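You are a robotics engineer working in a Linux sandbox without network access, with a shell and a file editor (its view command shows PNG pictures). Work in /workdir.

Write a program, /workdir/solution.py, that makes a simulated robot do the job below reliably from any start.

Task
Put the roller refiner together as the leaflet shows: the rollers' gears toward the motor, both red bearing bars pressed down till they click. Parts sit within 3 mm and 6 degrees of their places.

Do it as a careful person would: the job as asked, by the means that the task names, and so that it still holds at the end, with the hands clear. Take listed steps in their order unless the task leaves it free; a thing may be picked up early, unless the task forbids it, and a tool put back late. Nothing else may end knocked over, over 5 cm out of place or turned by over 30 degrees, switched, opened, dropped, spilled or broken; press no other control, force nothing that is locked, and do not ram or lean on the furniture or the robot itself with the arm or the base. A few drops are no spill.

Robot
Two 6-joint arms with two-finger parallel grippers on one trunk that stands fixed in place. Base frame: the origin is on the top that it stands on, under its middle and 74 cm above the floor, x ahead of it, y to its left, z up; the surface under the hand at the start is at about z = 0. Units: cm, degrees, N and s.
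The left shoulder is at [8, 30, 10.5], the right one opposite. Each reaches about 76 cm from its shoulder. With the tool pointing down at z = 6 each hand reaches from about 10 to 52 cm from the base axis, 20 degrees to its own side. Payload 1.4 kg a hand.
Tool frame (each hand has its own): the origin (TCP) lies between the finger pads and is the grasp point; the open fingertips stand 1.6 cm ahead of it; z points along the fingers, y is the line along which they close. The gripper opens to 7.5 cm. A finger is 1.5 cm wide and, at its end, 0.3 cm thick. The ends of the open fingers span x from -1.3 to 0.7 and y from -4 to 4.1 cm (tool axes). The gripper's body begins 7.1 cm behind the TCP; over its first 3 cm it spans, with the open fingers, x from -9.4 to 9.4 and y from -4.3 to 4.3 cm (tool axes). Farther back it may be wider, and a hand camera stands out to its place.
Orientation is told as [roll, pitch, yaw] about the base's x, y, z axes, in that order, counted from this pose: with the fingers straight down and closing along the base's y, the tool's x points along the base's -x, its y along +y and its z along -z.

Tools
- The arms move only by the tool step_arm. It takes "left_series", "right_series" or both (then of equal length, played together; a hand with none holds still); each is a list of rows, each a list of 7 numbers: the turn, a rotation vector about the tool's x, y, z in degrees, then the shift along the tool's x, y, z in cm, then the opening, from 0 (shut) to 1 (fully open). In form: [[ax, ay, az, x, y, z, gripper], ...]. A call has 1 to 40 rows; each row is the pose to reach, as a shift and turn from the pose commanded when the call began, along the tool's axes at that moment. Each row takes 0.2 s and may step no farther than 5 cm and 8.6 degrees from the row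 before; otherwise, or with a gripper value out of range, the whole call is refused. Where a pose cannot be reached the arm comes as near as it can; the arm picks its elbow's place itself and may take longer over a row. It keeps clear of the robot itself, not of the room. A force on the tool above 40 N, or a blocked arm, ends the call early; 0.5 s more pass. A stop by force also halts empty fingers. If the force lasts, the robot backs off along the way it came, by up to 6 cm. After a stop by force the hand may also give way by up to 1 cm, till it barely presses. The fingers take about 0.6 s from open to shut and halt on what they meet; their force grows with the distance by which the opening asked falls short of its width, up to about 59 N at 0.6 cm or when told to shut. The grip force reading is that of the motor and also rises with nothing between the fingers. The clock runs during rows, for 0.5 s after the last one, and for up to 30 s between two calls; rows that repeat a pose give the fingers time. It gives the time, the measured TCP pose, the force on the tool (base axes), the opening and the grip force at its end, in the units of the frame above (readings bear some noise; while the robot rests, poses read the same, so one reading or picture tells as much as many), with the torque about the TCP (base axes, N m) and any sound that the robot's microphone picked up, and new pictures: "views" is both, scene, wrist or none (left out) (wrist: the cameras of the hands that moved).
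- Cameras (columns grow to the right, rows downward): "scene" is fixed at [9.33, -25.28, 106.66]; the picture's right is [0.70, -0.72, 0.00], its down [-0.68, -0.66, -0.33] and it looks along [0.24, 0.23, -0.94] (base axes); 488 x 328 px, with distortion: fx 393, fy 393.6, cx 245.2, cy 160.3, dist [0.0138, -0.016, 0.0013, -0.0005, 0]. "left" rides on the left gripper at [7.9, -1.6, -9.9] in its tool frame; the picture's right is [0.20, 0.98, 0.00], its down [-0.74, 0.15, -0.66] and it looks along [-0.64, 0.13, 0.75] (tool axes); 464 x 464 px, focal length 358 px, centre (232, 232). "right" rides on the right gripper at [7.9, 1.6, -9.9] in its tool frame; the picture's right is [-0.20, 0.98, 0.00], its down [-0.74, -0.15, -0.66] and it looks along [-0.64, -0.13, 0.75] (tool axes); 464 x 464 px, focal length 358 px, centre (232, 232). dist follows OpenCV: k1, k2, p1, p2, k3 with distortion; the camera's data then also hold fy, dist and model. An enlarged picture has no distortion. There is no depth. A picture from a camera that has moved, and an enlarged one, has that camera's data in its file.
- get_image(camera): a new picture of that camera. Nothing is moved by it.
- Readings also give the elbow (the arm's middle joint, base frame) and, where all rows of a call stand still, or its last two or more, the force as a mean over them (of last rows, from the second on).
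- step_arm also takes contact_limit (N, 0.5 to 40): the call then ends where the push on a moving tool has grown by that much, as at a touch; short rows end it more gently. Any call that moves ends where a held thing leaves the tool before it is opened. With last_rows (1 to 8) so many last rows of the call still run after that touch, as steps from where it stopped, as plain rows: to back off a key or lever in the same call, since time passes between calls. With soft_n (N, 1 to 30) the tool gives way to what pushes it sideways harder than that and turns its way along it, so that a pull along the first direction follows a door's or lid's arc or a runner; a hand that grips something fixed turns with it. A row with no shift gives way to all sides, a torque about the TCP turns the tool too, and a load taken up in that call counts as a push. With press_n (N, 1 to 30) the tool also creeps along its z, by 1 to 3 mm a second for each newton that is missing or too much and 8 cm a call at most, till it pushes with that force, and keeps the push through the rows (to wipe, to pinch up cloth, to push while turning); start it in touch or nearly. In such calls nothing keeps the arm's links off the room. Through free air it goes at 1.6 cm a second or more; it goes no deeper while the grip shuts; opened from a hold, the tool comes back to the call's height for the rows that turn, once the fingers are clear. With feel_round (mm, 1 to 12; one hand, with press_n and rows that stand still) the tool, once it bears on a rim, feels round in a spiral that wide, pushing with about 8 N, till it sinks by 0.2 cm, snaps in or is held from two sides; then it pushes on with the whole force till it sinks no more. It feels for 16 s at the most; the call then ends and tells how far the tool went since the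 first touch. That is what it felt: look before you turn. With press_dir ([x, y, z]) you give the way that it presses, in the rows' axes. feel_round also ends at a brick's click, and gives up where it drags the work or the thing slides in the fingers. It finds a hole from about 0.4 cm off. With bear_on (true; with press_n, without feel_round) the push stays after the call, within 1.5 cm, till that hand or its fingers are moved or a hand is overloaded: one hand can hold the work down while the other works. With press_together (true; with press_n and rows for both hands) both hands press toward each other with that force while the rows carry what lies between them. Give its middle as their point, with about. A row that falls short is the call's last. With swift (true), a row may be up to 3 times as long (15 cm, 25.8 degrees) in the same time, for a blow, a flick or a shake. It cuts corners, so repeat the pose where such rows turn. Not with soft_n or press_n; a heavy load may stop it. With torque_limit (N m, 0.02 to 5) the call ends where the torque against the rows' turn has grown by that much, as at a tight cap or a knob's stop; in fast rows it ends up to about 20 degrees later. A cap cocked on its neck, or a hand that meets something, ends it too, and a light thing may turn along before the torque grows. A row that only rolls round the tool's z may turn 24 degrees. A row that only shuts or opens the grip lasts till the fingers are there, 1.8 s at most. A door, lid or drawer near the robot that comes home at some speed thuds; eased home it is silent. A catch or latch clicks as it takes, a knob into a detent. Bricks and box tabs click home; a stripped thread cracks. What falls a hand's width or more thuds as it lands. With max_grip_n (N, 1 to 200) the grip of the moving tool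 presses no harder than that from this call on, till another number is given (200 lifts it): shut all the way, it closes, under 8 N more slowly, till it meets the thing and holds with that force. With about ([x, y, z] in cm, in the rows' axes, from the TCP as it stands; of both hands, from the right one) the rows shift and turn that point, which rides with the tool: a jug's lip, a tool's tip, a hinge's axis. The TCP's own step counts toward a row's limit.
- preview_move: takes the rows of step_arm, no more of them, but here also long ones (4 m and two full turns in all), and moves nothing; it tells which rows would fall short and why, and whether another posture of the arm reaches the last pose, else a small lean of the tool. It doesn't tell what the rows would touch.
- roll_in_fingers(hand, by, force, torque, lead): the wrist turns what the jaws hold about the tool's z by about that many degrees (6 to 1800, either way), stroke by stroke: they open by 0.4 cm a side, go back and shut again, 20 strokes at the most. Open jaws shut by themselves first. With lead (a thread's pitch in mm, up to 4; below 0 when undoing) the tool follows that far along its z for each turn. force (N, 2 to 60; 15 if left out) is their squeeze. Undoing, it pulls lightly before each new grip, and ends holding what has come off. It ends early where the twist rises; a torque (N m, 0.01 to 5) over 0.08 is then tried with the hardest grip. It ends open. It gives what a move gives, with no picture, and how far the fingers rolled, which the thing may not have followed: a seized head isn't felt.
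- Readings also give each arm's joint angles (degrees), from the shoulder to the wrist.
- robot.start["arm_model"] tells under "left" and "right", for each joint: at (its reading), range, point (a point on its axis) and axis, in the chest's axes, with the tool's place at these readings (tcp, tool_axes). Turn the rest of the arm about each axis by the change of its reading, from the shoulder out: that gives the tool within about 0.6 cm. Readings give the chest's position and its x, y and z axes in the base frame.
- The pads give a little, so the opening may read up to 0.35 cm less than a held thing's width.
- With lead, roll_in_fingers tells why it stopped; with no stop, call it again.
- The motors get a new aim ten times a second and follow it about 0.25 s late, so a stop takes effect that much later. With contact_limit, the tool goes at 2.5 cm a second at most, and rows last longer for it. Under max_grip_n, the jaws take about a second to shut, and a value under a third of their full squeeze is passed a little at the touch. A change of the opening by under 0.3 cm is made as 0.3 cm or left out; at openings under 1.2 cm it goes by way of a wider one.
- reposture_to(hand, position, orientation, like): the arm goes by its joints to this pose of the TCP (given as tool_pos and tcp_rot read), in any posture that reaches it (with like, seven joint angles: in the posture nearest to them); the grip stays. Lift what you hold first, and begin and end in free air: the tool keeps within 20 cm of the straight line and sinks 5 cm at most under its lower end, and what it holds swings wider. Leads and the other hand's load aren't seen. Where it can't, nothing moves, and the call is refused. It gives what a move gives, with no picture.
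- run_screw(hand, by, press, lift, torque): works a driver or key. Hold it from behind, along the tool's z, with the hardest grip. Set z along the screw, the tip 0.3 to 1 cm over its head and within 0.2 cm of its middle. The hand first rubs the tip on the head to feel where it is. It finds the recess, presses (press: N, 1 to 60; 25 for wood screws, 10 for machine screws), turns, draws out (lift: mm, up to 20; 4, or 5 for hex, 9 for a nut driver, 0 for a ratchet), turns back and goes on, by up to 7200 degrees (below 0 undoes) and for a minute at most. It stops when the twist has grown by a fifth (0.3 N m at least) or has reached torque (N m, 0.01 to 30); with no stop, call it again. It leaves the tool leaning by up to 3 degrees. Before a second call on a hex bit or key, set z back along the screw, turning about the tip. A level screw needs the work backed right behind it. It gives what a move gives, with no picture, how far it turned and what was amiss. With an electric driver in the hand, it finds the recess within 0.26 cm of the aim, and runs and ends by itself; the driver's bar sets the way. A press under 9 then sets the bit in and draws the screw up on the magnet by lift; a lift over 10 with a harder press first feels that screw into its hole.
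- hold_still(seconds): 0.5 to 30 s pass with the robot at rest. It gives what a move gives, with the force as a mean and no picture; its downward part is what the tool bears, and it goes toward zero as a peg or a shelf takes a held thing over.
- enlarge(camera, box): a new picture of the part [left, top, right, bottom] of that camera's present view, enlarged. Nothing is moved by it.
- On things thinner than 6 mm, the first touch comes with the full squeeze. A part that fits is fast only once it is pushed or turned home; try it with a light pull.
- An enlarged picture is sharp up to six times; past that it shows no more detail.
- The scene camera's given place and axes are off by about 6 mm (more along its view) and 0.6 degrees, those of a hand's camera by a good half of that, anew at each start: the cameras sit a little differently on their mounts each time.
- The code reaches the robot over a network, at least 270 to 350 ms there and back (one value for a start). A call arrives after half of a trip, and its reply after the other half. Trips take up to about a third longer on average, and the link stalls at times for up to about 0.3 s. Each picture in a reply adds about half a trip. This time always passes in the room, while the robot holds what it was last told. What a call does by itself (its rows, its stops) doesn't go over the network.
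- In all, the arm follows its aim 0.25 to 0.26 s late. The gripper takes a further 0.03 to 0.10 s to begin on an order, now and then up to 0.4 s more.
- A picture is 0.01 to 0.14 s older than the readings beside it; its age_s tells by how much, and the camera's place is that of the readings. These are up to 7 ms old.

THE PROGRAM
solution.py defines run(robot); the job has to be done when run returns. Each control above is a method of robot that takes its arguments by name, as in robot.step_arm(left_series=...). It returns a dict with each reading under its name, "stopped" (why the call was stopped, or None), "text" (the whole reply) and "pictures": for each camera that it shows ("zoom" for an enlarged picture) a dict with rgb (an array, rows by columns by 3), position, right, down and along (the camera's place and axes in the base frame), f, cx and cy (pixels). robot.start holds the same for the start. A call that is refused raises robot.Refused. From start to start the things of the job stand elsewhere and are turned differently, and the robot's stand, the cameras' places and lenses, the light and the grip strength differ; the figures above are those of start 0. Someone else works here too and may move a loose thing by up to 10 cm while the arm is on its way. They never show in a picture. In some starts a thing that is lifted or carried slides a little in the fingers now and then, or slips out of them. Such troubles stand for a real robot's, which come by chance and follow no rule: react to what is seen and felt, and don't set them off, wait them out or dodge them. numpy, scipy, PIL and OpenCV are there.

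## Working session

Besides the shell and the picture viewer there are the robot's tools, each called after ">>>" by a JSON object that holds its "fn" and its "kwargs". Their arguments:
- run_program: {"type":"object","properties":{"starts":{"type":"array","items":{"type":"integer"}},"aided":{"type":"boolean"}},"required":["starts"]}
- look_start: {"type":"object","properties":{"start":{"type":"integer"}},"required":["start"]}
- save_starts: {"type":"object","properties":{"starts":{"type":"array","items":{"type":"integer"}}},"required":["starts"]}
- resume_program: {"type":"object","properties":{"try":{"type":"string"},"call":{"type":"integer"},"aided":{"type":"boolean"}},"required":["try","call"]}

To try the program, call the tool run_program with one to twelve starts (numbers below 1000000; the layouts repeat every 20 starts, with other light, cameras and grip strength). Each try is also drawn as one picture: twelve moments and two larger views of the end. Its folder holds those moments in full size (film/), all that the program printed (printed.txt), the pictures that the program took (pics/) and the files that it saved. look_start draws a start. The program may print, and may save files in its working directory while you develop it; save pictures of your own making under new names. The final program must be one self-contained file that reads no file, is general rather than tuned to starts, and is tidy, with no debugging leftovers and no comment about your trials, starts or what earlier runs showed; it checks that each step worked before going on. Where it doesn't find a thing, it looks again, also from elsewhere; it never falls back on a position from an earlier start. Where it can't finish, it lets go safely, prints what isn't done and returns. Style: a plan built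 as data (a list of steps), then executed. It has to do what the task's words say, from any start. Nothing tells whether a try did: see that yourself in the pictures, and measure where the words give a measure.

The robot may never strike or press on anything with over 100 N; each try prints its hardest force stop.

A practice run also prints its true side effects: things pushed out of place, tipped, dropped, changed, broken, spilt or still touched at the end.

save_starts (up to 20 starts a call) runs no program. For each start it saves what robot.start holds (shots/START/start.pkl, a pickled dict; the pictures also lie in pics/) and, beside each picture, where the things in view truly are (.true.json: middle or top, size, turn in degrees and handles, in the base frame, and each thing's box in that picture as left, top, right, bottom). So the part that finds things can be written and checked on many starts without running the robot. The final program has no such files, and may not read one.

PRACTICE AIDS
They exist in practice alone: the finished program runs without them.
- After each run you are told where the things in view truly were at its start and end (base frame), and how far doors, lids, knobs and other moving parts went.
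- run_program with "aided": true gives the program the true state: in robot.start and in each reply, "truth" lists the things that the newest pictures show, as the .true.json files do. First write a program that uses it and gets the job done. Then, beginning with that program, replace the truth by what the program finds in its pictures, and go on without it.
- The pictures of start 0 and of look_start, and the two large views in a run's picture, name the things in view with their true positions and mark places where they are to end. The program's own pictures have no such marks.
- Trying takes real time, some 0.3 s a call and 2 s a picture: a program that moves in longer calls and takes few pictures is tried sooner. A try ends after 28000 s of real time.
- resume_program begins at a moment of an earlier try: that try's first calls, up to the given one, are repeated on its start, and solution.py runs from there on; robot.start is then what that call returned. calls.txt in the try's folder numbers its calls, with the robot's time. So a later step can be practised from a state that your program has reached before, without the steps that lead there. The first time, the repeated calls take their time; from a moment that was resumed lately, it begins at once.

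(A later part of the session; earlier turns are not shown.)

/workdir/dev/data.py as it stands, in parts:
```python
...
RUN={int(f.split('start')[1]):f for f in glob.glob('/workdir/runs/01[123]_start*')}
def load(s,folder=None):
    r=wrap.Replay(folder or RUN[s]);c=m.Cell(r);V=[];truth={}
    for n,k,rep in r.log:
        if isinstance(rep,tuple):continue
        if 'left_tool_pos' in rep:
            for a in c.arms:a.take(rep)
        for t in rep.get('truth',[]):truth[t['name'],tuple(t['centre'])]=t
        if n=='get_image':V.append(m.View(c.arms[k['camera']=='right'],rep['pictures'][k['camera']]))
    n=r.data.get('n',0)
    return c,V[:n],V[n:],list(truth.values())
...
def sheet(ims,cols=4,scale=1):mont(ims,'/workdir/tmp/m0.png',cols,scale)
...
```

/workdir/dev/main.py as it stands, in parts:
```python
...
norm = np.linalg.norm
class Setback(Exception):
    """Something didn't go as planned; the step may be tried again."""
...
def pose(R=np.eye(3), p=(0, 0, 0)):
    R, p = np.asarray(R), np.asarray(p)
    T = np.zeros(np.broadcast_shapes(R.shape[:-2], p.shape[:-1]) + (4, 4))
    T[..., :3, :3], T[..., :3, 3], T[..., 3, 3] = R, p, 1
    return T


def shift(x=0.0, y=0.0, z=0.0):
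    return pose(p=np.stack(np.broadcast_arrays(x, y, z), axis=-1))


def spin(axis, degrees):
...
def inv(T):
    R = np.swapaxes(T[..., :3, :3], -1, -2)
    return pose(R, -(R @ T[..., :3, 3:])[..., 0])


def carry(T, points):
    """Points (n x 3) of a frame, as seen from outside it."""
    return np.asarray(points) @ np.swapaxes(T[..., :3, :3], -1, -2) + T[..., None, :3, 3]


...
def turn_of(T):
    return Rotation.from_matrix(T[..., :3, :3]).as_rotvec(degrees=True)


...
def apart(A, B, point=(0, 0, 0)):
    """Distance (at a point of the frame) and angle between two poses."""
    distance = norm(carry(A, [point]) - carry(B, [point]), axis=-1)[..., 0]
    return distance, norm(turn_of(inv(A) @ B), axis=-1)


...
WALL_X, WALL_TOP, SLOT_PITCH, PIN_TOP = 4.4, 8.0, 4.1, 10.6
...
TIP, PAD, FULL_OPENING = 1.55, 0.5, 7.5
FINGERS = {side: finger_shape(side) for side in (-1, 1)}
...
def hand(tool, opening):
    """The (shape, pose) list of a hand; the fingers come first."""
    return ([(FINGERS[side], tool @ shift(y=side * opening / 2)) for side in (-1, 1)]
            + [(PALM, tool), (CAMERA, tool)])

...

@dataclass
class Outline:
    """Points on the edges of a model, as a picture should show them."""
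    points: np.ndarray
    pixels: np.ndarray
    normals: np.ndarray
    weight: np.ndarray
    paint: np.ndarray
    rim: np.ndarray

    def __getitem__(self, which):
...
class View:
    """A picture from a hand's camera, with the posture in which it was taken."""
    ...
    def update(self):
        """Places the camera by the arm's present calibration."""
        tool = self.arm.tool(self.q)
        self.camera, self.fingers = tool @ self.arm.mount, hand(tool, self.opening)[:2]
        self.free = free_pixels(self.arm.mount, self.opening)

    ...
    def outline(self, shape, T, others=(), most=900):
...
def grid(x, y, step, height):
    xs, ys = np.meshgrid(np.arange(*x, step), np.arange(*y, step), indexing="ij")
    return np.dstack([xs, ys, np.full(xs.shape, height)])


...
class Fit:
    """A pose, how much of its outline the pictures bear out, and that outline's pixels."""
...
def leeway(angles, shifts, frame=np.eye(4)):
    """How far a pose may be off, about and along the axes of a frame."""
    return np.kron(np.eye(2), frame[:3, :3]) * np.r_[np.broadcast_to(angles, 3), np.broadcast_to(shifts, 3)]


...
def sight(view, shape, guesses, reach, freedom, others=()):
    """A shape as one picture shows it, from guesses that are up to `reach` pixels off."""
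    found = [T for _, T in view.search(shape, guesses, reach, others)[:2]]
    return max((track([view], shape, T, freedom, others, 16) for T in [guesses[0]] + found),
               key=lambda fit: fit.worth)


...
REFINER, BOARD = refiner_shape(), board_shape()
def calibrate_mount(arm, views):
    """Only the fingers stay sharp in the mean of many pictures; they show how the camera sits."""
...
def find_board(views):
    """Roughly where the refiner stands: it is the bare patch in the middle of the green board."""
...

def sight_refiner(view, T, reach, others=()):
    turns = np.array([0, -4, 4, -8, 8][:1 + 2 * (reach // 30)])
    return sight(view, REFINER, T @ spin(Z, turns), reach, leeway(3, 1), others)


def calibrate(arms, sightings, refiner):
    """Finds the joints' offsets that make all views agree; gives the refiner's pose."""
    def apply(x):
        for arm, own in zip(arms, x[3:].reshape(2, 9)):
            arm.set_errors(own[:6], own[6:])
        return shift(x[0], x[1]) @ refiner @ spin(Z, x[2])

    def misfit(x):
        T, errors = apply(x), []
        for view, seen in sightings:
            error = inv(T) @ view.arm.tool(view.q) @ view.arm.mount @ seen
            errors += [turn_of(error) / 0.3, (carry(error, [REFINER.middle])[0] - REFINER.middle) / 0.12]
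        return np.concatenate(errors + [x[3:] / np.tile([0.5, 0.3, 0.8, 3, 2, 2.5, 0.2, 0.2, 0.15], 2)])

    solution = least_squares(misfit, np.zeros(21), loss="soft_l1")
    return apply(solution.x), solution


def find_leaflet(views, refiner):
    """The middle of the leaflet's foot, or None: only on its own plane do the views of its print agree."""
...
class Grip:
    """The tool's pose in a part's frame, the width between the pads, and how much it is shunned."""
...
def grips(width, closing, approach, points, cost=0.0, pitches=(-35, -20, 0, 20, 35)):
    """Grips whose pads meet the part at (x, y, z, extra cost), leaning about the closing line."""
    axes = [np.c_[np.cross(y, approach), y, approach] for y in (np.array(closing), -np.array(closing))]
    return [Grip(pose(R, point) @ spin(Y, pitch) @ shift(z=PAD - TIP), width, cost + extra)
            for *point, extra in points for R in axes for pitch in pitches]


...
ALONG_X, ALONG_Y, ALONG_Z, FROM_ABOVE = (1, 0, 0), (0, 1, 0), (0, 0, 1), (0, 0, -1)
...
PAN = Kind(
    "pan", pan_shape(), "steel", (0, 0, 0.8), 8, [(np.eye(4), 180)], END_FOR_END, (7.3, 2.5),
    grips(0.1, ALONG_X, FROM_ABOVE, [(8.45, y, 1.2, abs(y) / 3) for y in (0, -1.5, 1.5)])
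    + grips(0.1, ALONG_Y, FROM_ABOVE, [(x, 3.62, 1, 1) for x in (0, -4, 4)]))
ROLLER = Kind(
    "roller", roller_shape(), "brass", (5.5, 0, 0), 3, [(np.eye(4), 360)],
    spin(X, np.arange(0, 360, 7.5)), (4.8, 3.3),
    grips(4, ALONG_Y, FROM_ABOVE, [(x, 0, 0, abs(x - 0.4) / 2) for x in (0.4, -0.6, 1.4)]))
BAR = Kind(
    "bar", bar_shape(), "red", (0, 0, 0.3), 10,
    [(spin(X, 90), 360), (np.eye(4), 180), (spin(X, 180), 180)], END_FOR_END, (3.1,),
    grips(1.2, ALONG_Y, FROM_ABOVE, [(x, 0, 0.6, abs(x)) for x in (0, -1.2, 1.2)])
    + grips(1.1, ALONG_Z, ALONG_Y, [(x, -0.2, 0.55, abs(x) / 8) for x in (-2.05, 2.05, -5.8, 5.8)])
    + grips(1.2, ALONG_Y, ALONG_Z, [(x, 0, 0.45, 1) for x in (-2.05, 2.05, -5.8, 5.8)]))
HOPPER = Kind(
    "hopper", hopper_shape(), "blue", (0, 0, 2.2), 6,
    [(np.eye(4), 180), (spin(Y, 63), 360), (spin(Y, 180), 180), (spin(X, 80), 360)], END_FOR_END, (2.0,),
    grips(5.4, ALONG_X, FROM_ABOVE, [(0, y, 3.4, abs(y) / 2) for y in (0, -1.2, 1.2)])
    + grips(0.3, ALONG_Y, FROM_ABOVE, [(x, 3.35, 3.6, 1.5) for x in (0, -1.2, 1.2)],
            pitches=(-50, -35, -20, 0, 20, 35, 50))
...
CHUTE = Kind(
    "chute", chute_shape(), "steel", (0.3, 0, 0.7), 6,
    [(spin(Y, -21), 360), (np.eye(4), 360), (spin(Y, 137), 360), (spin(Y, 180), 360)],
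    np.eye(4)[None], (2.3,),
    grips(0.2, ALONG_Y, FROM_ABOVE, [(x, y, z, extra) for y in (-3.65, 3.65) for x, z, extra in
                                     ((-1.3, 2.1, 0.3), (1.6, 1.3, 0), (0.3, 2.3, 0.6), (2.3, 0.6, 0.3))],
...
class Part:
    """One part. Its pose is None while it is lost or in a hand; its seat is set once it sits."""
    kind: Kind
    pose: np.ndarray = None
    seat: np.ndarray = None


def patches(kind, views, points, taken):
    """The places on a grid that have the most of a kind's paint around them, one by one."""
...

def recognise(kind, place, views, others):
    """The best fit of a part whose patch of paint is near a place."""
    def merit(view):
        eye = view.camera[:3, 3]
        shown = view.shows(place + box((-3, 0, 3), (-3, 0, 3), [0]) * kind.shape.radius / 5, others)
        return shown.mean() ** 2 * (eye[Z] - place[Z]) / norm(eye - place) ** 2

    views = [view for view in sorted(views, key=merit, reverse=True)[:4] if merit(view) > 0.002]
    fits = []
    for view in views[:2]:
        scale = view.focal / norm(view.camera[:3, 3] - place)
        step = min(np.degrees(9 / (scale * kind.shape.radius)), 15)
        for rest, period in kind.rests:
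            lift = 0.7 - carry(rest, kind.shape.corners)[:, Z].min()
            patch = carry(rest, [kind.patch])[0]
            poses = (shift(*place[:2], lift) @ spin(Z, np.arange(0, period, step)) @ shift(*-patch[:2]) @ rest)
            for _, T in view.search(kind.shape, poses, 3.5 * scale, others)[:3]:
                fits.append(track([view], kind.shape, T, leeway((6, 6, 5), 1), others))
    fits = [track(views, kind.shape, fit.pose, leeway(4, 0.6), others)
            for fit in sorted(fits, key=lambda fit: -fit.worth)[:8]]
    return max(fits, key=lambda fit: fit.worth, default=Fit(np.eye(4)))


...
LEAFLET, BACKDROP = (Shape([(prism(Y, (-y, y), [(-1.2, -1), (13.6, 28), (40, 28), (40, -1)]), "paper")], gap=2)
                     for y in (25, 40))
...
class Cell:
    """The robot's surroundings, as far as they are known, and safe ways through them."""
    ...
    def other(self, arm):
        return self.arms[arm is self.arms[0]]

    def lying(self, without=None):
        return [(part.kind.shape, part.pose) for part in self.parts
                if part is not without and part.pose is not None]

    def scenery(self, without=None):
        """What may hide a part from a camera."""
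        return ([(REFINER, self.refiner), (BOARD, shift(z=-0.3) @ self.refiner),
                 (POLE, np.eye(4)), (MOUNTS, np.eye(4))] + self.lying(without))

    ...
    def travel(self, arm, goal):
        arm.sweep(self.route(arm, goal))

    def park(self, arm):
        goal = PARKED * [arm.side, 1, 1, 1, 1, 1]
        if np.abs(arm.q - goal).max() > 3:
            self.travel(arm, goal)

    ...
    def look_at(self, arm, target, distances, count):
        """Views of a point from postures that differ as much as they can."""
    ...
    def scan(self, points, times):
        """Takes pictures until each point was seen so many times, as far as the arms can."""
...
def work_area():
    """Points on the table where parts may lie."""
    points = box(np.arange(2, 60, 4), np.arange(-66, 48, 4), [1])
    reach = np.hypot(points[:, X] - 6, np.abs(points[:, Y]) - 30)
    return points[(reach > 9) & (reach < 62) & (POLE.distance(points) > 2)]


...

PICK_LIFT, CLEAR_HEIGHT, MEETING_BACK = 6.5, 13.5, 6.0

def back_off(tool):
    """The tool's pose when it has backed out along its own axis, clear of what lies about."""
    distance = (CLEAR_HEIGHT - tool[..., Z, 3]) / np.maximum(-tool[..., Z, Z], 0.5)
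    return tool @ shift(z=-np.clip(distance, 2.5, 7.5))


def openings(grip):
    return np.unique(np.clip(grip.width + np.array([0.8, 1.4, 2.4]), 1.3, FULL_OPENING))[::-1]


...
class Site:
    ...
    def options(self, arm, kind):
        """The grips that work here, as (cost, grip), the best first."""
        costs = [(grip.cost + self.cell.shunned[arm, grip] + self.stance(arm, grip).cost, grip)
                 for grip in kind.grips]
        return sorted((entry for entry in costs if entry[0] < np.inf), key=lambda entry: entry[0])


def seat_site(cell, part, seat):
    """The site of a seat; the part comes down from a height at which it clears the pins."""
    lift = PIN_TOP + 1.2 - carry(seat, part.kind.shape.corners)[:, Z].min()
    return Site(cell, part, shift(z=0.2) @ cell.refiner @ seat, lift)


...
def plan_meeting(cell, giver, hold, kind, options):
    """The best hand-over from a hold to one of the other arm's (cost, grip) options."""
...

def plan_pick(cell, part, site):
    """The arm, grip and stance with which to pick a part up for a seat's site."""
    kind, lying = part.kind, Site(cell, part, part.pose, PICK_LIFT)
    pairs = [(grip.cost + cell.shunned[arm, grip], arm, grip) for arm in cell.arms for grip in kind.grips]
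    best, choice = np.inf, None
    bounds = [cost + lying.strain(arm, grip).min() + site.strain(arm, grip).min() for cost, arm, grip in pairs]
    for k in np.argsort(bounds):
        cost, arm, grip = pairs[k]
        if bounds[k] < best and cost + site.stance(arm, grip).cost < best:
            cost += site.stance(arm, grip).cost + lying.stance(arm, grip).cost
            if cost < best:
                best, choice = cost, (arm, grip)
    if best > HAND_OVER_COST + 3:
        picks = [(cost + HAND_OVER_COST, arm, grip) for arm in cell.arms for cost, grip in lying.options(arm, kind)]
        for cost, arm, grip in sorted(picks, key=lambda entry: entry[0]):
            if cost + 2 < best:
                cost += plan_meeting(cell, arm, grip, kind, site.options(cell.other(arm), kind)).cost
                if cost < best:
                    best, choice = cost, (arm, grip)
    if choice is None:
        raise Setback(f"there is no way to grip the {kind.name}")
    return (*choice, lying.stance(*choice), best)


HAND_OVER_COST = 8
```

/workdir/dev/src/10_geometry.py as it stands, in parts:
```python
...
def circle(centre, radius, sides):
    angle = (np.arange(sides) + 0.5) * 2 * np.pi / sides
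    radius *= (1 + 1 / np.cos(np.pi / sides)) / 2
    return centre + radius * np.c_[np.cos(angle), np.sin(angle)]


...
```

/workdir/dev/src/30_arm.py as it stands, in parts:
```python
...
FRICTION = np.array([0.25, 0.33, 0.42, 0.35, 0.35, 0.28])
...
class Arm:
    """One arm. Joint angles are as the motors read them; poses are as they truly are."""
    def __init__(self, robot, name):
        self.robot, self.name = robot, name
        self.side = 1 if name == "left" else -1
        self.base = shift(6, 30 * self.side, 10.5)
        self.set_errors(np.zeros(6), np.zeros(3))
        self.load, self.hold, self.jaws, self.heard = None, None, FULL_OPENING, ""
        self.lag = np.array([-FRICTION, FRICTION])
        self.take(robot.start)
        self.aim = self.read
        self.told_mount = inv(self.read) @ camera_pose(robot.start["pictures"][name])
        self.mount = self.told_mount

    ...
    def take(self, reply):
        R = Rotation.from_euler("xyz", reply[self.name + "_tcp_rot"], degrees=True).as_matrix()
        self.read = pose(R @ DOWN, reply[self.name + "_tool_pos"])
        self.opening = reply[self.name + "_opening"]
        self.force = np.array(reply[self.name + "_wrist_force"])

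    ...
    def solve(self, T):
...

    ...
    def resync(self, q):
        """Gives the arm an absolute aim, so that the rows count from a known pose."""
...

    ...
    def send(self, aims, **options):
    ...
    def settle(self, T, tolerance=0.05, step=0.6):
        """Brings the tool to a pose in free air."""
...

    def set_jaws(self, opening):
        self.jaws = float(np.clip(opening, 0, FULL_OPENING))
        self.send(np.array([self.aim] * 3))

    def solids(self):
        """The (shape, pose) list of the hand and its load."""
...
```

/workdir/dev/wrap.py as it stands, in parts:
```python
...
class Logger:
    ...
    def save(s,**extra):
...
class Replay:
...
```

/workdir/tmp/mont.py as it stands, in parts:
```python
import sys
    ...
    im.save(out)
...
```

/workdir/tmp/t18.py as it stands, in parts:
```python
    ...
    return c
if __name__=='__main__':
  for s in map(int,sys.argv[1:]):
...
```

```bash
cd /workdir; python3 - <<'E'
p='dev/src/30_arm.py';s=open(p).read()
s=s.replace('''        self.lag = np.array([-FRICTION, FRICTION])
''','''        self.lag, self.way_out = np.array([-FRICTION, FRICTION]), None
''')
s=s.replace('''    def set_jaws(''','''    def withdraw(self):
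        """Leaves a tight place by the way that was noted on going in."""
        if self.way_out is not None:
            self.approach(self.way_out, 0.8)
            self.way_out = None

    def set_jaws(''')
open(p,'w').write(s)
p='dev/src/70_planner.py';s=open(p).read()
s=s.replace("\n\nHAND_OVER_COST = 8\n","").replace("PICK_LIFT, CLEAR_HEIGHT, MEETING_BACK = 6.5, 13.5, 6.0","PICK_LIFT, CLEAR_HEIGHT, MEETING_BACK, HAND_OVER_COST = 6.5, 13.5, 6.0, 8")
s=s.replace('''    if choice is None:
        raise Setback(f"there is no way to grip the {kind.name}")
    return (*choice, lying.stance(*choice), best)
''','''    return Pick(best, part, *choice, lying.stance(*choice)) if choice else Pick()
''')
s=s.replace('''def plan_pick(''','''@dataclass
class Pick:
    cost: float = np.inf
    part: Part = None
    arm: Arm = None
    grip: Grip = None
    stance: Stance = None


def plan_pick(''')
open(p,'w').write(s)
E
cat > dev/src/65_survey.py <<'E'


# ---------------------------------------------------------- finding things

SURE, LIKELY = 10, 5.5


def survey(cell):
    """Calibrates the cameras and arms on the refiner, and finds the leaflet and the parts."""
    cell.refiner = None
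    for arm in cell.arms:
        arm.resync(arm.solve(shift(z=2) @ arm.tool()))
        cell.park(arm)
    views = cell.scan(work_area(), 2)
    guesses = find_board(views)
    target = np.mean([carry(T, [REFINER.middle])[0] for T in guesses], axis=0)
    close = [view for arm in cell.arms[::-1] for view in cell.look_at(arm, target, (24, 36), 5)]
    views += close
    for arm in cell.arms:
        calibrate_mount(arm, [view for view in views if view.arm is arm])
    for reach in (70, 20):
        for view in close:
            view.update()
        fits, guess = max((([sight_refiner(view, T, reach) for view in close], T) for T in guesses),
                          key=lambda entry: sum(fit.score for fit in entry[0]))
        sightings = [(view, inv(view.camera) @ fit.pose) for view, fit in zip(close, fits) if fit.score > 0.25]
        if min(sum(view.arm is arm for view, _ in sightings) for arm in cell.arms) < 3:
            raise Setback("the refiner isn't seen well")
        guesses = [calibrate(cell.arms, sightings, guess)]
    for view in views:
        view.update()
    cell.refiner, foot = guesses[0], find_leaflet(views, guesses[0])
    cell.leaflet = (BACKDROP, cell.refiner @ shift(x=18.5)) if foot is None else (LEAFLET, foot)
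    cell.parts = [Part(kind) for kind in (ROLLER, ROLLER, ROLLER, BAR, BAR, HOPPER, PAN, CHUTE)]
    for part in cell.parts:
        spot(cell, part, views)


def nearest_arm(cell, point):
    return cell.arms[int(point[Y] < 0)]


def spot(cell, part, views):
    """Looks for a part in some views, and takes a closer look where these leave a doubt."""
    kind, others, best = part.kind, cell.scenery(part), Fit(None)
    area = grid((-4, cell.refiner[X, 3] + 25), (-72, 54), 0.5, 3.5 if kind is ROLLER else 1.8)
    for place in itertools.islice(patches(kind, views, area, others[2:]), 8):
        best = max(best, recognise(kind, place, views, others), key=lambda fit: fit.worth)
        if best.worth > SURE:
            break
    if LIKELY / 2 < best.worth <= SURE:
        place = carry(best.pose, [kind.patch])[0]
        best = recognise(kind, place, views + cell.look_at(nearest_arm(cell, place), place, (20, 28), 2), others)
    part.pose = best.pose if best.worth > LIKELY else None


def find(cell, part):
    """Looks for a lost part round where it last was, and then everywhere."""
    area = work_area()
    near = [] if part.last is None else [area[norm(area[:, :2] - part.last[:2], axis=1) < 15]]
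    for points in near + [area]:
        spot(cell, part, cell.scan(points, 2))
        if part.pose is not None:
            return
    raise Setback(f"the {part.kind.name} isn't to be seen")


def lose(part, T, why):
    part.pose, part.seat, part.last = None, None, T[:3, 3]
    raise Setback(f"the {part.kind.name} {why}")


def sight_part(view, part, T, others):
    """A part's pose in a view from close by, where it is about as expected."""
    turns = pose(p=T[:3, 3]) @ spin(Z, np.array([0, -5, 5])) @ pose(T[:3, :3])
    fit = sight(view, part.kind.shape, turns, 30, leeway(3, 0.4), others)
    if fit.worth < LIKELY:
        lose(part, T, "isn't where it was")
    return fit.pose


def sight_load(cell, arm, view):
    """Measures how a part sits in the fingers, which it may have slid in or left."""
    part, tool = arm.load, arm.tool(view.q)
    shape, expected = part.kind.shape, tool @ inv(arm.hold.tool)
    freedom = leeway((1.5, 6, 1.5), (0.4, 0.12, 0.4), tool)
    fit = track([view], shape, expected, freedom, reach=16)
    if fit.score < 0.3:
        pitch, depth = (a.ravel() for a in np.meshgrid(np.arange(-45, 46, 5), (-0.4, 0, 0.4)))
        guesses = tool @ shift(z=TIP - PAD + depth) @ spin(Y, pitch) @ shift(z=PAD - TIP) @ inv(arm.hold.tool)
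        fit = max(fit, sight(view, shape, guesses, 40, freedom), key=lambda fit: fit.worth)
    if fit.worth < LIKELY / 2:
        arm.load = None
        lose(part, expected, "isn't in the fingers")
    arm.hold = Grip(inv(fit.pose) @ tool, arm.hold.width)


def seat_error(kind, T, seat):
    """How far a pose is from a seat, and the angle to the nearest of its alike poses."""
    distances, angles = apart(seat @ kind.alike, T, kind.shape.middle)
    return distances[angles.argmin()], angles.min()


def inspect(cell, part, views):
    """Fits a part that is on the refiner, with each view set right by the refiner in it."""
    anchored = []
    for view in views:
        fit = sight_refiner(view, cell.refiner, 20, cell.lying())
        if fit.worth > LIKELY:
            view.camera = cell.refiner @ inv(fit.pose) @ view.camera
            view.fingers = hand(view.camera @ inv(view.arm.mount), view.opening)[:2]
            anchored.append(view)
    return track(anchored, part.kind.shape, part.pose, leeway(3, 0.3), cell.scenery(part), 16)
E
cat > dev/src/80_skills.py <<'E'


# ------------------------------------------------------------------ skills

def close_in(cell, arm, part, T, grip, others):
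    """Steers an open hand onto a part by its camera, from where it stands backed off, and shuts it."""
    arm.way_out = arm.tool()
    for back in (apart(arm.tool(), T @ grip.tool)[0], 2.6):
        arm.settle(T @ grip.tool @ shift(z=-back), 0.3)
        seen = sight_part(cell.picture(arm), part, T, others)
        distance, angle = apart(T, seen, grip.tool[:3, 3])
        if part.pose is not None:
            part.pose = seen
            if distance > 1 or angle > 8:
                raise Setback(f"the {part.kind.name} lies a little differently")
        T = seen
    arm.settle(T @ grip.tool @ shift(z=-2.6), 0.08)
    for back in (1.6, 0.7, 0):
        arm.approach(T @ grip.tool @ shift(z=-back))
    hold, opening = Grip(inv(T) @ arm.tool(), grip.width), arm.jaws
    arm.set_jaws(0)
    if not -0.45 < arm.opening - grip.width < 0.3:
        cell.shunned[arm, grip] += 2
        arm.set_jaws(opening)
        raise Setback(f"the fingers didn't close on the {part.kind.name} as they should")
    return hold


def pick_up(cell, pick):
    part, arm, grip, stance = pick.part, pick.arm, pick.grip, pick.stance
    cell.park(cell.other(arm))
    arm.jaws, part.pose = stance.opening, stance.pose
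    cell.shunned[arm, grip] += 1
    cell.travel(arm, arm.solve(back_off(part.pose @ grip.tool)))
    arm.hold = close_in(cell, arm, part, part.pose, grip, cell.scenery(part))
    cell.shunned[arm, grip] -= 1
    arm.load, part.pose, part.seat = part, None, None
    arm.way_out = shift(z=PICK_LIFT) @ arm.tool()
    arm.withdraw()
    sight_load(cell, arm, cell.picture(arm))


def hand_over(cell, giver, site):
    """Passes a part to the other hand, in a grip with which that one can seat it."""
    part, taker = giver.load, cell.other(giver)
    meeting = plan_meeting(cell, giver, giver.hold, part.kind, site.options(taker, part.kind))
    if meeting.posture is None:
        raise Setback(f"there is no way to pass the {part.kind.name} on")
    cell.park(taker)
    cell.travel(giver, meeting.posture)
    sight_load(cell, giver, cell.picture(giver))
    T, grip = giver.tool() @ inv(giver.hold.tool), Grip(meeting.tool, meeting.grip.width)
    taker.jaws = openings(grip)[0]
    cell.travel(taker, taker.solve(T @ grip.tool @ shift(z=-MEETING_BACK)))
    taker.hold = close_in(cell, taker, part, T, grip, giver.solids()[:4])
    taker.load, taker.way_out, giver.load = part, None, None
    giver.way_out = giver.tool() @ shift(z=-MEETING_BACK)
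    giver.set_jaws(openings(giver.hold)[0])
    giver.withdraw()
    cell.park(giver)
    sight_load(cell, taker, cell.picture(taker))


def insert(cell, arm, site):
    """Brings a held part over its seat, lines it up by the camera at each gate, and lowers it."""
    def tool_at(height):
        return shift(z=height) @ refiner @ seat @ arm.hold.tool

    kind, stance, refiner = arm.load.kind, site.stance(arm, arm.hold), cell.refiner
    seat = inv(refiner) @ shift(z=-0.2) @ stance.pose
    cell.park(cell.other(arm))
    cell.travel(arm, arm.solve(tool_at(site.lift)))
    for height in (site.lift, *kind.gates):
        tolerance = 0.15 if height == site.lift else 0.06
        for _ in range(4):
            arm.settle(tool_at(height), tolerance)
            view = cell.picture(arm)
            sight_load(cell, arm, view)
            fit = sight_refiner(view, refiner, 25, cell.lying() + arm.solids()[4:])
            if fit.worth < LIKELY:
                raise Setback("the refiner isn't seen well")
            refiner = fit.pose
            distance, angle = apart(arm.tool(), tool_at(height))
            if distance < 5 * tolerance and angle < 2:
                break
        arm.settle(tool_at(height), tolerance)
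        arm.way_out = tool_at(site.lift)
    lag = arm.lag.copy()
    for height in np.linspace(height, -0.3, int(height / 0.45) + 2)[1:]:
        arm.approach(tool_at(height))
        left = (arm.tool() @ inv(tool_at(0)) @ refiner @ seat)[Z, 3] - (refiner @ seat)[Z, 3]
        if left - height > 0.35:
            break
    arm.lag = lag
    return stance, left


def let_go(arm, opening):
    part = arm.load
    part.pose, arm.load = arm.tool() @ inv(arm.hold.tool), None
    arm.way_out = back_off(arm.tool())
    arm.set_jaws(opening)
    arm.withdraw()


def press(arm, force):
    """Pushes straight down with a force; tells whether something clicked."""
    arm.send(np.array([arm.aim] * 8), press_n=force, press_dir=(arm.tool()[:3, :3].T @ FROM_ABOVE).tolist())
    arm.aim = arm.read
    return "click" in arm.heard


def fit_part(cell, kind, seat):
    """Picks up a part of that kind, regrips it where need be, and sets it into its seat."""
    arm = next((arm for arm in cell.arms if arm.load), None)
    if arm is None:
        loose = [part for part in cell.parts if part.kind is kind and part.seat is None]
        for part in loose:
            if part.pose is None:
                find(cell, part)
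        pick = min((plan_pick(cell, part, seat_site(cell, part, seat)) for part in loose),
                   key=lambda pick: pick.cost)
        if pick.arm is None:
            raise Setback(f"there is no way to grip the {kind.name}")
        pick_up(cell, pick)
        arm = pick.arm
    part = arm.load
    site = seat_site(cell, part, seat)
    if site.stance(arm, arm.hold).cost > HAND_OVER_COST + 6:
        hand_over(cell, arm, site)
        arm = cell.other(arm)
    stance, left = insert(cell, arm, site)
    if left > (0.9 if kind is BAR else 0.4):
        raise Setback(f"the {kind.name} sticks {left:.1f} cm over its seat")
    if kind is BAR:
        print("click", press(arm, 25), arm.heard)
    let_go(arm, stance.opening)
    arm.resync(arm.q)
    part.pose = cell.refiner @ seat @ kind.alike[apart(cell.refiner @ seat @ kind.alike, part.pose)[1].argmin()]
    fit = inspect(cell, part, [cell.picture(arm)])
    print(kind.name, "left", left, "error", seat_error(kind, fit.pose, cell.refiner @ seat), fit.score, fit.worth)
    part.seat = seat
E
cat > dev/src/90_plan.py <<'E'


# -------------------------------------------------------------------- plan

ACROSS = spin(Z, 90)
PLAN = [
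    ("look over the table", survey, ()),
    ("set the pan between the walls", fit_part, (PAN, shift(z=1.3) @ ACROSS)),
    ("lay a roller into the chute's end slots", fit_part, (ROLLER, shift(y=-SLOT_PITCH, z=5.6))),
    ("lay a roller into the middle slots", fit_part, (ROLLER, shift(z=5.6))),
    ("lay a roller into the last slots", fit_part, (ROLLER, shift(y=SLOT_PITCH, z=5.6))),
    ("click a bar onto the motor's wall", fit_part, (BAR, shift(x=WALL_X, z=WALL_TOP) @ ACROSS)),
    ("click a bar onto the front wall", fit_part, (BAR, shift(x=-WALL_X, z=WALL_TOP) @ ACROSS)),
    ("set the hopper on the tall pins", fit_part, (HOPPER, shift(y=SLOT_PITCH / 2, z=7.75) @ ACROSS)),
    ("set the chute on the low pins", fit_part, (CHUTE, shift(y=-9.2, z=4.6) @ inv(ACROSS))),
]
ATTEMPTS = 3


def carry_out(cell, action, arguments):
    """Does a step, trying again after each setback; tells whether it is done."""
    for _ in range(ATTEMPTS):
        try:
            for arm in cell.arms:
                arm.withdraw()
            action(cell, *arguments)
            return True
        except (Setback, cell.robot.Refused) as setback:
            print("  setback:", setback)
    return False


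def run(robot):
    cell = Cell(robot)
    for k, (text, action, arguments) in enumerate(PLAN):
        print("Step:", text)
        if not carry_out(cell, action, arguments):
            print("Not done:", "; ".join(step[0] for step in PLAN[k:]))
            return
    for arm in cell.arms:
        cell.park(arm)
E
python3 - <<'E'
p='/workdir/dev/src/55_parts.py';s=open(p).read()
s=s.replace('''    seat: np.ndarray = None
''','''    seat: np.ndarray = None
    last: np.ndarray = None
''')
open(p,'w').write(s)
p='/workdir/dev/src/50_calibration.py';s=open(p).read()
s=s.replace('''    solution = least_squares(misfit, np.zeros(21), loss="soft_l1")
    return apply(solution.x), solution
''','''    return apply(least_squares(misfit, np.zeros(21), loss="soft_l1").x)
''')
open(p,'w').write(s)
E
cat > dev/devrun.py <<'E'
"""dev instrumentation: runs main with a trace (trace.txt) and records of the fits (log.pkl)"""
import sys,time,traceback,functools,builtins,pickle
import numpy as np, wrap
np.set_printoptions(precision=2,suppress=True,linewidth=220)
def shapes(m):
    d={k:v for k,v in vars(m).items() if isinstance(v,m.Shape)};d.update({k:v.shape for k,v in vars(m).items() if isinstance(v,m.Kind)});d['F-1']=m.FINGERS[-1];d['F1']=m.FINGERS[1];return d
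def run(robot,m,body=None):
    r=wrap.Logger(robot);tr=open('trace.txt','w');recs=[];N={id(v):k for k,v in shapes(m).items()};state={'depth':0}
    def say(*a):builtins.print(f'[{len(r.log)-1}]',*a,file=tr,flush=True)
    def both(*a):builtins.print(*a);say('##',*a)
    m.print=both
    pic=m.Cell.picture
    def picture(c,arm):
        v=pic(c,arm);v.index=len(r.log)-1;state['cell']=c;return v
    m.Cell.picture=picture
    track=m.track;last=[]
    def track2(views,shape,T,freedom,others=(),reach=8,**k):
        f=track(views,shape,T,freedom,others,reach,**k);last.append((f,views,shape,T,others));return f
    m.track=track2
    def rec(tag,f,views,shape,T,others):
        recs.append(dict(tag=tag,views=[(v.index,v.arm.name,v.camera,v.arm.mount,v.opening) for v in views],shape=N[id(shape)],guess=T,pose=f.pose,score=f.score,worth=f.worth,others=[(N[id(s)],P) for s,P in others]))
        cam=views[0].camera if views else np.eye(4);d=m.carry(f.pose,[shape.middle])[0]-m.carry(T,[shape.middle])[0]
        say(f'   fit#{len(recs)-1} {tag} {N[id(shape)]} score {f.score:.2f} worth {f.worth:.1f} moved',d,m.turn_of(f.pose@m.inv(T)).round(1))
    def fitted(name):
        g=getattr(m,name)
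        def h(*a,**k):
            top=state['depth']==0;state['depth']+=1
            if top:last.clear()
            try:return g(*a,**k)
            finally:
                state['depth']-=1
                if top and last:
                    same=[x for x in last if x[2] is last[-1][2] and len(x[1])==len(last[-1][1])];b=max(same,key=lambda x:x[0].worth);rec(name,b[0],b[1],b[2],same[0][3],b[4])
        setattr(m,name,h)
    for n in('sight_refiner','sight_part','sight_load','inspect','recognise'):fitted(n)
    ap=m.Arm.approach
    def approach(a,T,*x,**k):
        d0=m.apart(a.tool(),T)[0]
        try:ap(a,T,*x,**k)
        finally:say(f'  {a.name[0]} go {d0:.2f} to',T[:3,3],'err',a.tool()[:3,3]-T[:3,3],f'{m.apart(a.tool(),T)[1]:.2f}deg F',a.force.round(),'lag',a.lag[0],a.lag[1])
    m.Arm.approach=approach
    def traced(obj,name,fmt):
        g=getattr(obj,name)
        def h(*a,**k):
            t=time.process_time();out=g(*a,**k);say(name,fmt(out,*a),f'{time.process_time()-t:.1f}s');return out
        setattr(obj,name,h)
    traced(m.Cell,'travel',lambda o,c,a,q:f'{a.name} to {a.tool(q)[:3,3]} qerr {a.q-q}')
    traced(m.Arm,'set_jaws',lambda o,a,w:f'{a.name} {w:.2f} -> {a.opening:.2f}')
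    traced(m,'plan_pick',lambda o,*a:f'{o.cost:.1f} {o.arm.name} g{o.part.kind.grips.index(o.grip)} open {o.stance.opening:.1f} part {o.part.pose[:3,3]}' if o.arm else 'none')
    try:(body or m.run)(r)
    except Exception:both(traceback.format_exc())
    finally:
        c=state.get('cell')
        r.save(recs=recs,cell=c and dict(refiner=c.refiner,leaflet=(N[id(c.leaflet[0])],c.leaflet[1]),arms=[(a.offset,a.base_error,a.mount) for a in c.arms]))
E
cat > solution.py <<'E'
import sys;sys.path.insert(0,'/workdir/dev')
import main, devrun
def run(robot):
    devrun.run(robot, main)
E
./py -c "import main"
```

```text
(no output)
```

>>> {"fn": "run_program", "kwargs": {"starts": [0], "aided": true}}

```text
start 0: the program ran to its end; ended at 283 s after 122 calls; force stops 0; side effects: wr tray is still touched; picture: runs/014_start0/film.png
truly, at the start (base frame, cm): drip pan middle [30.3, 23.0, 1.7], turned -90.0 degrees; refiner roller middle [42.6, 16.0, 4.0], turned -90.0 degrees; refiner roller middle [42.6, 23.0, 4.0], turned -90.0 degrees; refiner roller middle [42.6, 30.0, 4.0], turned -90.0 degrees; feed hopper middle [45.2, -21.7, 3.0], turned -66.0 degrees; take-off chute middle [49.5, -39.2, 1.7], turned 82.0 degrees; bearing bar middle [36.3, -25.3, 1.5], turned -99.0 degrees; bearing bar middle [15.2, -9.2, 0.6], turned -123.0 degrees; roller refiner middle [38.1, -2.1, 6.2], turned -90.0 degrees; roller kit board middle [37.5, -2.5, 2.2], turned -90.0 degrees; refiner leaflet middle [65.5, 1.2, 13.3], turned -93.0 degrees
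truly, at the end (base frame, cm): drip pan middle [34.5, -1.7, 10.0], turned -92.0 degrees; refiner roller middle [42.6, 16.0, 4.0], turned -90.0 degrees; refiner roller middle [42.6, 23.0, 4.0], turned -90.0 degrees; refiner roller middle [42.6, 30.0, 4.0], turned -90.0 degrees; feed hopper middle [45.2, -21.7, 3.0], turned -66.0 degrees; take-off chute middle [49.5, -39.2, 1.7], turned 82.0 degrees; bearing bar middle [36.3, -25.3, 1.5], turned -99.0 degrees; bearing bar middle [15.2, -9.2, 0.6], turned -123.0 degrees; roller refiner middle [38.1, -2.1, 6.2], turned -90.0 degrees; roller kit board middle [37.5, -2.5, 2.2], turned -90.0 degrees; refiner leaflet middle [65.5, 1.2, 13.3], turned -93.0 degrees
Step: look over the table
Step: set the pan between the walls
  setback: the pan isn't where it was
  setback: row 1 steps farther than a row can; nothing moved
  setback: row 1 steps farther than a row can; nothing moved
Not done: set the pan between the walls; lay a roller into the chute's end slots; lay a roller into the middle slots; lay a roller into the last slots; click a bar onto the motor's wall; click a bar onto the front wall; set the hopper on the tall pins; set the chute on the low pins
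calls 123 pics 42 real 318 cpu 23
```

```bash
cd /workdir; sed -n '/Step: set the pan/,$p' runs/014_start0/trace.txt | cut -c1-200; cat > dev/show.py <<'E'
"""show.py RUN [ids or a:b] [scale] [cols]: overlays of recorded fits -> tmp/m0.png"""
from data import *
import devrun,glob
def loadrun(run):
    f=glob.glob(f'/workdir/runs/{run}')[0] if 'start' in run else glob.glob(f'/workdir/runs/{run}_*')[0]
    r=wrap.Replay(f);c=m.Cell(r);S=devrun.shapes(m);d=r.data['cell']
    c.refiner=d['refiner'];c.leaflet=(S[d['leaflet'][0]],d['leaflet'][1])
    for a,x in zip(c.arms,d['arms']):a.offset,a.base_error,a.mount=x
    return r,c,S
def mkview(r,c,index,name=None,camera=None,mount=None,opening=None):
    name=r.log[index][1]['camera'];a=c.arms[name=='right']
    if opening is None:opening=next(x[2][name+'_opening'] for x in r.log[index::-1] if isinstance(x[2],dict) and name+'_opening' in x[2])
    a.opening=opening;v=m.View(a,r.log[index][2]['pictures'][name]);v.index=index
    if camera is not None:v.camera=camera;v.fingers=m.hand(camera@m.inv(mount),opening)[:2]
    return v
def getrec(r,c,S,i):
    x=r.data['recs'][i];return [mkview(r,c,*v) for v in x['views']],S[x['shape']],x['guess'],x['pose'],[(S[n],P) for n,P in x['others']],x
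if __name__=='__main__':
    r,c,S=loadrun(sys.argv[1]);ids=[]
    for t in sys.argv[2].split(','):
        ids+=list(range(*map(int,t.split(':')))) if ':' in t else [int(t)]
    sc=float(sys.argv[3]) if len(sys.argv)>3 else 1.2;ims=[];by={}
    for i in ids:
        if i>=len(r.data['recs']):break
        V,sh,G,P,O,x=getrec(r,c,S,i)
        if V:by.setdefault(V[0].index,[]).append((V[0],sh,P,O,i,x))
    for k,L in by.items():
        v=L[0][0];im=cv2.resize(v.rgb,None,fx=sc,fy=sc,interpolation=cv2.INTER_CUBIC)
        for j,(v,sh,P,O,i,x) in enumerate(L):
            col=[(255,255,0),(0,255,255),(255,0,255)][j%3]
            for p in (v.outline(sh,P,O,1200).pixels+.5)*sc-.5:cv2.circle(im,tuple((p*16).round().astype(int)),8,col,-1,cv2.LINE_AA,4)
            cv2.putText(im,f"#{i} [{k}] {x['shape']} {x['score']:.2f}",(4,int(440*sc)-18*j),0,.5,col,1,cv2.LINE_AA)
        ims.append(Image.fromarray(im))
    sheet(ims,int(sys.argv[4]) if len(sys.argv)>4 else min(3,len(ims)))
E
./py dev/show.py 014 38:60
```

```text
[70] ## Step: set the pan between the walls
[70] plan_pick 5.9 left g1 open 2.5 part [30.36 23.06  0.7 ] 0.4s
[71] travel left to [27.14 31.51  9.85] qerr [-0.34  0.2  -0.33  0.18 -0.49  0.28] 0.0s
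[72]    fit#40 sight_part PAN score 0.34 worth 10.5 moved [ 0.55  0.15 -0.37] [ 0.5 -0.   0.7]
[73]   l go 5.42 to [29.44 31.61  5.01] err [-0.01 -0.    0.01] 0.27deg F [-1.  0.  1.] lag [-0.04 -0.33 -0.42 -0.32 -0.01 -0.12] [0.25 0.44 0.36 0.35 0.35 0.28]
[74]    fit#41 sight_part PAN score 0.20 worth 3.6 moved [-0.71  1.17 -1.28] [2.5 3.  6. ]
[74] ##   setback: the pan isn't where it was
[75]   l go 5.40 to [27.2  31.56  9.94] err [-0.12  0.04 -0.06] 0.14deg F [-1. -1. -1.] lag [-0.04  0.03 -0.77 -0.32 -0.01 -0.12] [-0.02  0.44  0.36  0.41  0.13  0.04]
[76] travel left to [26.84 23.55 17.  ] qerr [ 0.02 -0.49  0.78 -0.45 -0.58  0.13] 0.0s
[78] travel left to [29.23 33.06 22.02] qerr [-0.17  0.66 -0.64  0.25 -0.54  0.73] 0.0s
[80] travel left to [33.12 31.86 13.45] qerr [ 0.02 -0.28 -0.04 -0.06 -0.38  0.16] 0.0s
[81]    fit#42 recognise PAN score 0.25 worth 10.4 moved [-0.13  0.13 -0.04] [-1.   2.2 -0.4]
[81] plan_pick 7.7 left g25 open 2.5 part [27.3  24.11  0.78] 0.4s
[82] travel left to [24.36 15.39  8.88] qerr [ 0.02  0.29 -0.61  0.84  0.19 -0.46] 0.0s
[83]    fit#43 sight_part PAN score 0.25 worth 6.7 moved [ 0.14 -0.16  0.41] [-0.3 -1.   1.2]
[84]   l go 4.84 to [27.36 15.42  5.27] err [-0.01 -0.    0.04] 0.37deg F [-1. -0.  1.] lag [-0.04  0.03 -0.77 -0.48 -0.01 -0.12] [-0.11  0.41  0.51  0.41 -0.12 -0.33]
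[85]    fit#44 sight_part PAN score 0.27 worth 7.3 moved [-0.05  0.05  0.02] [0.2 0.7 0.6]
[86]   l go 0.11 to [27.44 15.46  5.27] err [-0.02 -0.08  0.03] 0.20deg F [-1.  0. -2.] lag [-0.04  0.03 -0.5  -0.48  0.04 -0.05] [ 0.08  0.18  0.51  0.17 -0.12 -0.33]
[87]   l go 0.09 to [27.44 15.46  5.27] err [ 0.06 -0.08  0.02] 0.46deg F [ 2. -2.  0.] lag [-0.04 -0.19 -0.5  -0.49  0.04 -0.05] [0.24 0.18 0.67 0.17 0.15 0.23]
[88]   l go 0.10 to [27.44 15.46  5.27] err [-0.05  0.15 -0.19] 0.24deg F [ 0. -2.  1.] lag [-0.04 -0.12 -0.5  -0.18  0.04 -0.05] [0.14 0.18 0.19 0.17 0.22 0.02]
[89]   l go 0.24 to [27.44 15.46  5.27] err [-0.09 -0.   -0.04] 0.27deg F [-2.  1. -1.] lag [ 0.11 -0.12 -0.56 -0.18  0.04 -0.12] [0.14 0.2  0.19 0.07 0.21 0.02]
[90]   l go 0.10 to [27.44 15.46  5.27] err [ 0.1  -0.08  0.06] 0.20deg F [-1.  1. -1.] lag [ 0.11 -0.12 -0.35 -0.11  0.11  0.02] [0.15 0.02 0.19 0.07 0.21 0.02]
[91]   l go 1.01 to [28.01 15.51  4.45] err [ 0.03 -0.02  0.25] 0.63deg F [-0. -1.  1.] lag [ 0.11 -0.12 -0.35 -0.3   0.11  0.02] [0.27 0.55 0.27 0.07 0.49 0.36]
[92]   l go 1.10 to [28.51 15.56  3.7 ] err [-0.    0.04 -0.02] 0.26deg F [-1. -1.  1.] lag [ 0.11 -0.12 -0.35 -0.46  0.11  0.02] [0.06 0.47 0.37 0.07 0.25 0.27]
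[93]   l go 0.69 to [28.9  15.6   3.12] err [-0.08  0.02 -0.05] 0.32deg F [-1.  0.  2.] lag [ 0.11 -0.12 -0.35 -0.71  0.11  0.02] [0.04 0.36 0.42 0.07 0.1  0.32]
[94] set_jaws left 0.00 -> 0.21 0.0s
[95]   l go 6.50 to [28.87 15.67  9.53] err [-0.16 -0.04 -0.48] 0.70deg F [-0. -0. -3.] lag [ 0.11 -0.51 -0.96 -0.71 -0.32  0.2 ] [0.04 0.36 0.42 0.48 0.1  0.32]
[96]    fit#45 sight_load PAN score 0.34 worth 10.1 moved [ 0.39  0.07 -0.38] [-0.5 -0.6  0.8]
[97] travel left to [35.65 -9.96 14.99] qerr [ 0.26 -0.96  1.48 -0.98  1.01 -0.05] 0.1s
[98]   l go 0.11 to [35.65 -9.96 14.99] err [ 0.08 -0.09  0.09] 0.77deg F [-2.  4. -2.] lag [-0.13 -0.51 -0.89 -0.71 -0.96  0.2 ] [0.04 0.47 0.42 0.75 0.1  0.36]
[99]   l go 0.15 to [35.65 -9.96 14.99] err [-0.13  0.39 -0.46] 1.34deg F [-2.  4. -2.] lag [-0.24 -0.51 -0.89 -0.71 -0.97  0.2 ] [ 0.04  0.32 -0.15  0.14  0.1   0.35]
[100]   l go 0.62 to [35.65 -9.96 14.99] err [ 0.15 -0.38  0.44] 1.09deg F [-0.  2. -2.] lag [-0.08 -0.83  0.44 -0.69 -0.72  0.3 ] [ 0.04  0.32 -0.15  0.14  0.1   0.35]
[101]   l go 0.60 to [35.65 -9.96 14.99] err [-0.06 -0.21  0.14] 0.49deg F [ 2. -3.  1.] lag [-0.08 -1.2   0.44 -0.69 -0.72  0.3 ] [ 0.08  0.32  0.86 -0.27 -0.32  0.28]
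[102]   l go 0.26 to [35.65 -9.96 14.99] err [ 0.02 -0.03 -0.16] 0.15deg F [ 1. -3. -1.] lag [-0.08 -1.07  0.44 -0.2  -0.76  0.42] [ 0.06  0.32  0.26 -0.27 -0.32  0.28]
[103]    fit#46 sight_load PAN score 0.35 worth 10.3 moved [-0.   -0.01 -0.04] [ 0.  -0.2  0.8]
[103]    fit#47 sight_refiner REFINER score 0.35 worth 9.2 moved [-0.05  0.06  0.77] [0.1 0.9 0.9]
[104]   l go 1.01 to [35.58 -9.94 15.84] err [-0.07 -0.01 -0.6 ] 0.58deg F [-3.  6. -4.] lag [-0.08 -1.07 -1.2  -0.2  -0.76  0.3 ] [ 0.17  0.55  0.26  0.8  -0.26  0.28]
[105]   l go 0.60 to [35.58 -9.94 15.84] err [-0.05 -0.08  0.02] 0.31deg F [ 0. -1. -1.] lag [-0.08 -1.07 -0.25 -0.2  -0.76  0.14] [ 0.22  0.07  0.26  0.23 -0.43  0.28]
[106]    fit#48 sight_load PAN score 0.38 worth 11.5 moved [ 0.04  0.01 -0.03] [-0.1 -0.1 -0.1]
[106]    fit#49 sight_refiner REFINER score 0.33 worth 8.5 moved [ 0.5   0.09 -0.36] [-0.3 -0.6 -0.8]
[107]   l go 0.59 to [35.96 -9.83 15.51] err [-0.    0.05 -0.41] 0.67deg F [ 4. -6.  2.] lag [-0.08 -1.2  -0.25 -0.43 -0.72  0.14] [ 0.2   0.07  0.28  0.23 -0.43  0.35]
[108]   l go 0.41 to [35.96 -9.83 15.51] err [-0.05 -0.05 -0.05] 0.18deg F [ 2. -6.  1.] lag [-0.03 -0.98 -0.25 -0.05 -0.72  0.14] [ 0.2   0.07 -0.21  0.23 -0.49  0.47]
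[109]   l go 3.16 to [35.96 -9.83 12.31] err [ 0.17  0.06 -0.07] 0.31deg F [ 2. -5. -0.] lag [-0.03 -1.2  -0.25 -0.32 -0.76  0.14] [-0.02  0.07  0.25  0.23 -0.49  0.55]
[110]   l go 0.19 to [35.96 -9.83 12.31] err [0.04 0.1  0.01] 0.20deg F [ 2. -5. -0.] lag [-0.15 -0.71 -0.25  0.31 -0.84  0.14] [-0.02  0.07 -0.59  0.23 -0.49  0.35]
[111]   l go 0.11 to [35.96 -9.83 12.31] err [-0.11  0.14 -0.11] 0.24deg F [-0.  2. -1.] lag [-0.11 -0.71 -1.2   0.31 -0.82 -0.01] [-0.02  0.55 -0.59  0.71 -0.49  0.35]
[112]   l go 0.21 to [35.96 -9.83 12.31] err [ 0.04 -0.04  0.07] 0.18deg F [-3.  4. -4.] lag [-0.11 -0.71 -0.37  0.31 -0.82 -0.1 ] [-0.01  0.16 -0.59  0.16 -0.45  0.35]
[113]   l go 0.09 to [35.96 -9.83 12.31] err [ 0.03 -0.07  0.07] 0.38deg F [ 0.  0. -1.] lag [-0.11 -1.   -0.37 -0.12 -0.82  0.29] [-0.03  0.16  0.08  0.16 -0.51  0.35]
[114]    fit#50 sight_load PAN score 0.34 worth 10.0 moved [ 0.09  0.02 -0.02] [ 0.  -0.2  0.1]
[114]    fit#51 sight_refiner REFINER score 0.35 worth 10.3 moved [-0.07 -0.12  0.05] [ 0.3 -0.2 -0.5]
[115]   l go 0.26 to [35.73 -9.93 12.33] err [ 0.02  0.03 -0.25] 0.21deg F [ 3. -4.  0.] lag [-0.2  -0.96 -0.37  0.32 -0.95  0.29] [-0.03  0.16 -0.52  0.16 -0.51  0.46]
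[116]   l go 0.25 to [35.73 -9.93 12.33] err [-0.04  0.01 -0.28] 0.23deg F [ 1.  1. -1.] lag [-0.18 -0.96 -0.83  0.32 -0.99  0.29] [-0.03  0.08 -0.52  0.44 -0.51  0.54]
[117]   l go 0.28 to [35.73 -9.93 12.33] err [0.1  0.08 0.22] 0.26deg F [-1.  1. -3.] lag [-0.18 -0.88 -0.51  0.32 -0.79  0.29] [-0.11  0.08 -0.52  0.17 -0.51  0.51]
[118]   l go 0.25 to [35.73 -9.93 12.33] err [-0.14 -0.11  0.18] 0.27deg F [-0.  0. -1.] lag [ 0.05 -0.88 -0.51  0.16 -0.79  0.28] [-0.11  0.17 -0.31  0.17 -0.44  0.51]
[119]   l go 0.25 to [35.73 -9.93 12.33] err [-0.06 -0.05  0.14] 0.17deg F [ 1. -2. -0.] lag [ 0.05 -0.88 -0.51  0.06 -0.79  0.35] [ 0.01  0.25 -0.17  0.17 -0.34  0.51]
[120]   l go 4.94 to [35.73 -9.93  7.53] err [-0.47 -0.36  3.52] 4.31deg F [ 2. -0. 13.] lag [ 0.05 -0.88 -0.51 -1.2  -0.79  0.35] [1.2  1.2  1.2  0.17 1.2  0.73]
[121]   l go 3.57 to [35.73 -9.93  7.53] err [-0.47 -0.36  3.52] 4.31deg F [ 2. -0. 13.] lag [ 0.05 -0.88 -0.51 -1.2  -0.79  0.35] [1.2  1.2  1.2  0.17 1.2  0.73]
[121] ##   setback: row 1 steps farther than a row can; nothing moved
[122]   l go 4.52 to [35.73 -9.93 15.53] err [-0.47 -0.36 -4.48] 4.31deg F [ 2. -0. 13.] lag [ 0.05 -0.88 -0.51 -1.2  -0.79  0.35] [1.2  1.2  1.2  0.17 1.2  0.73]
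[122] ##   setback: row 1 steps farther than a row can; nothing moved
[122] ## Not done: set the pan between the walls; lay a roller into the chute's end slots; lay a roller into the middle slots; lay a roller into the last slots; click a bar onto the motor's wall; clic
```

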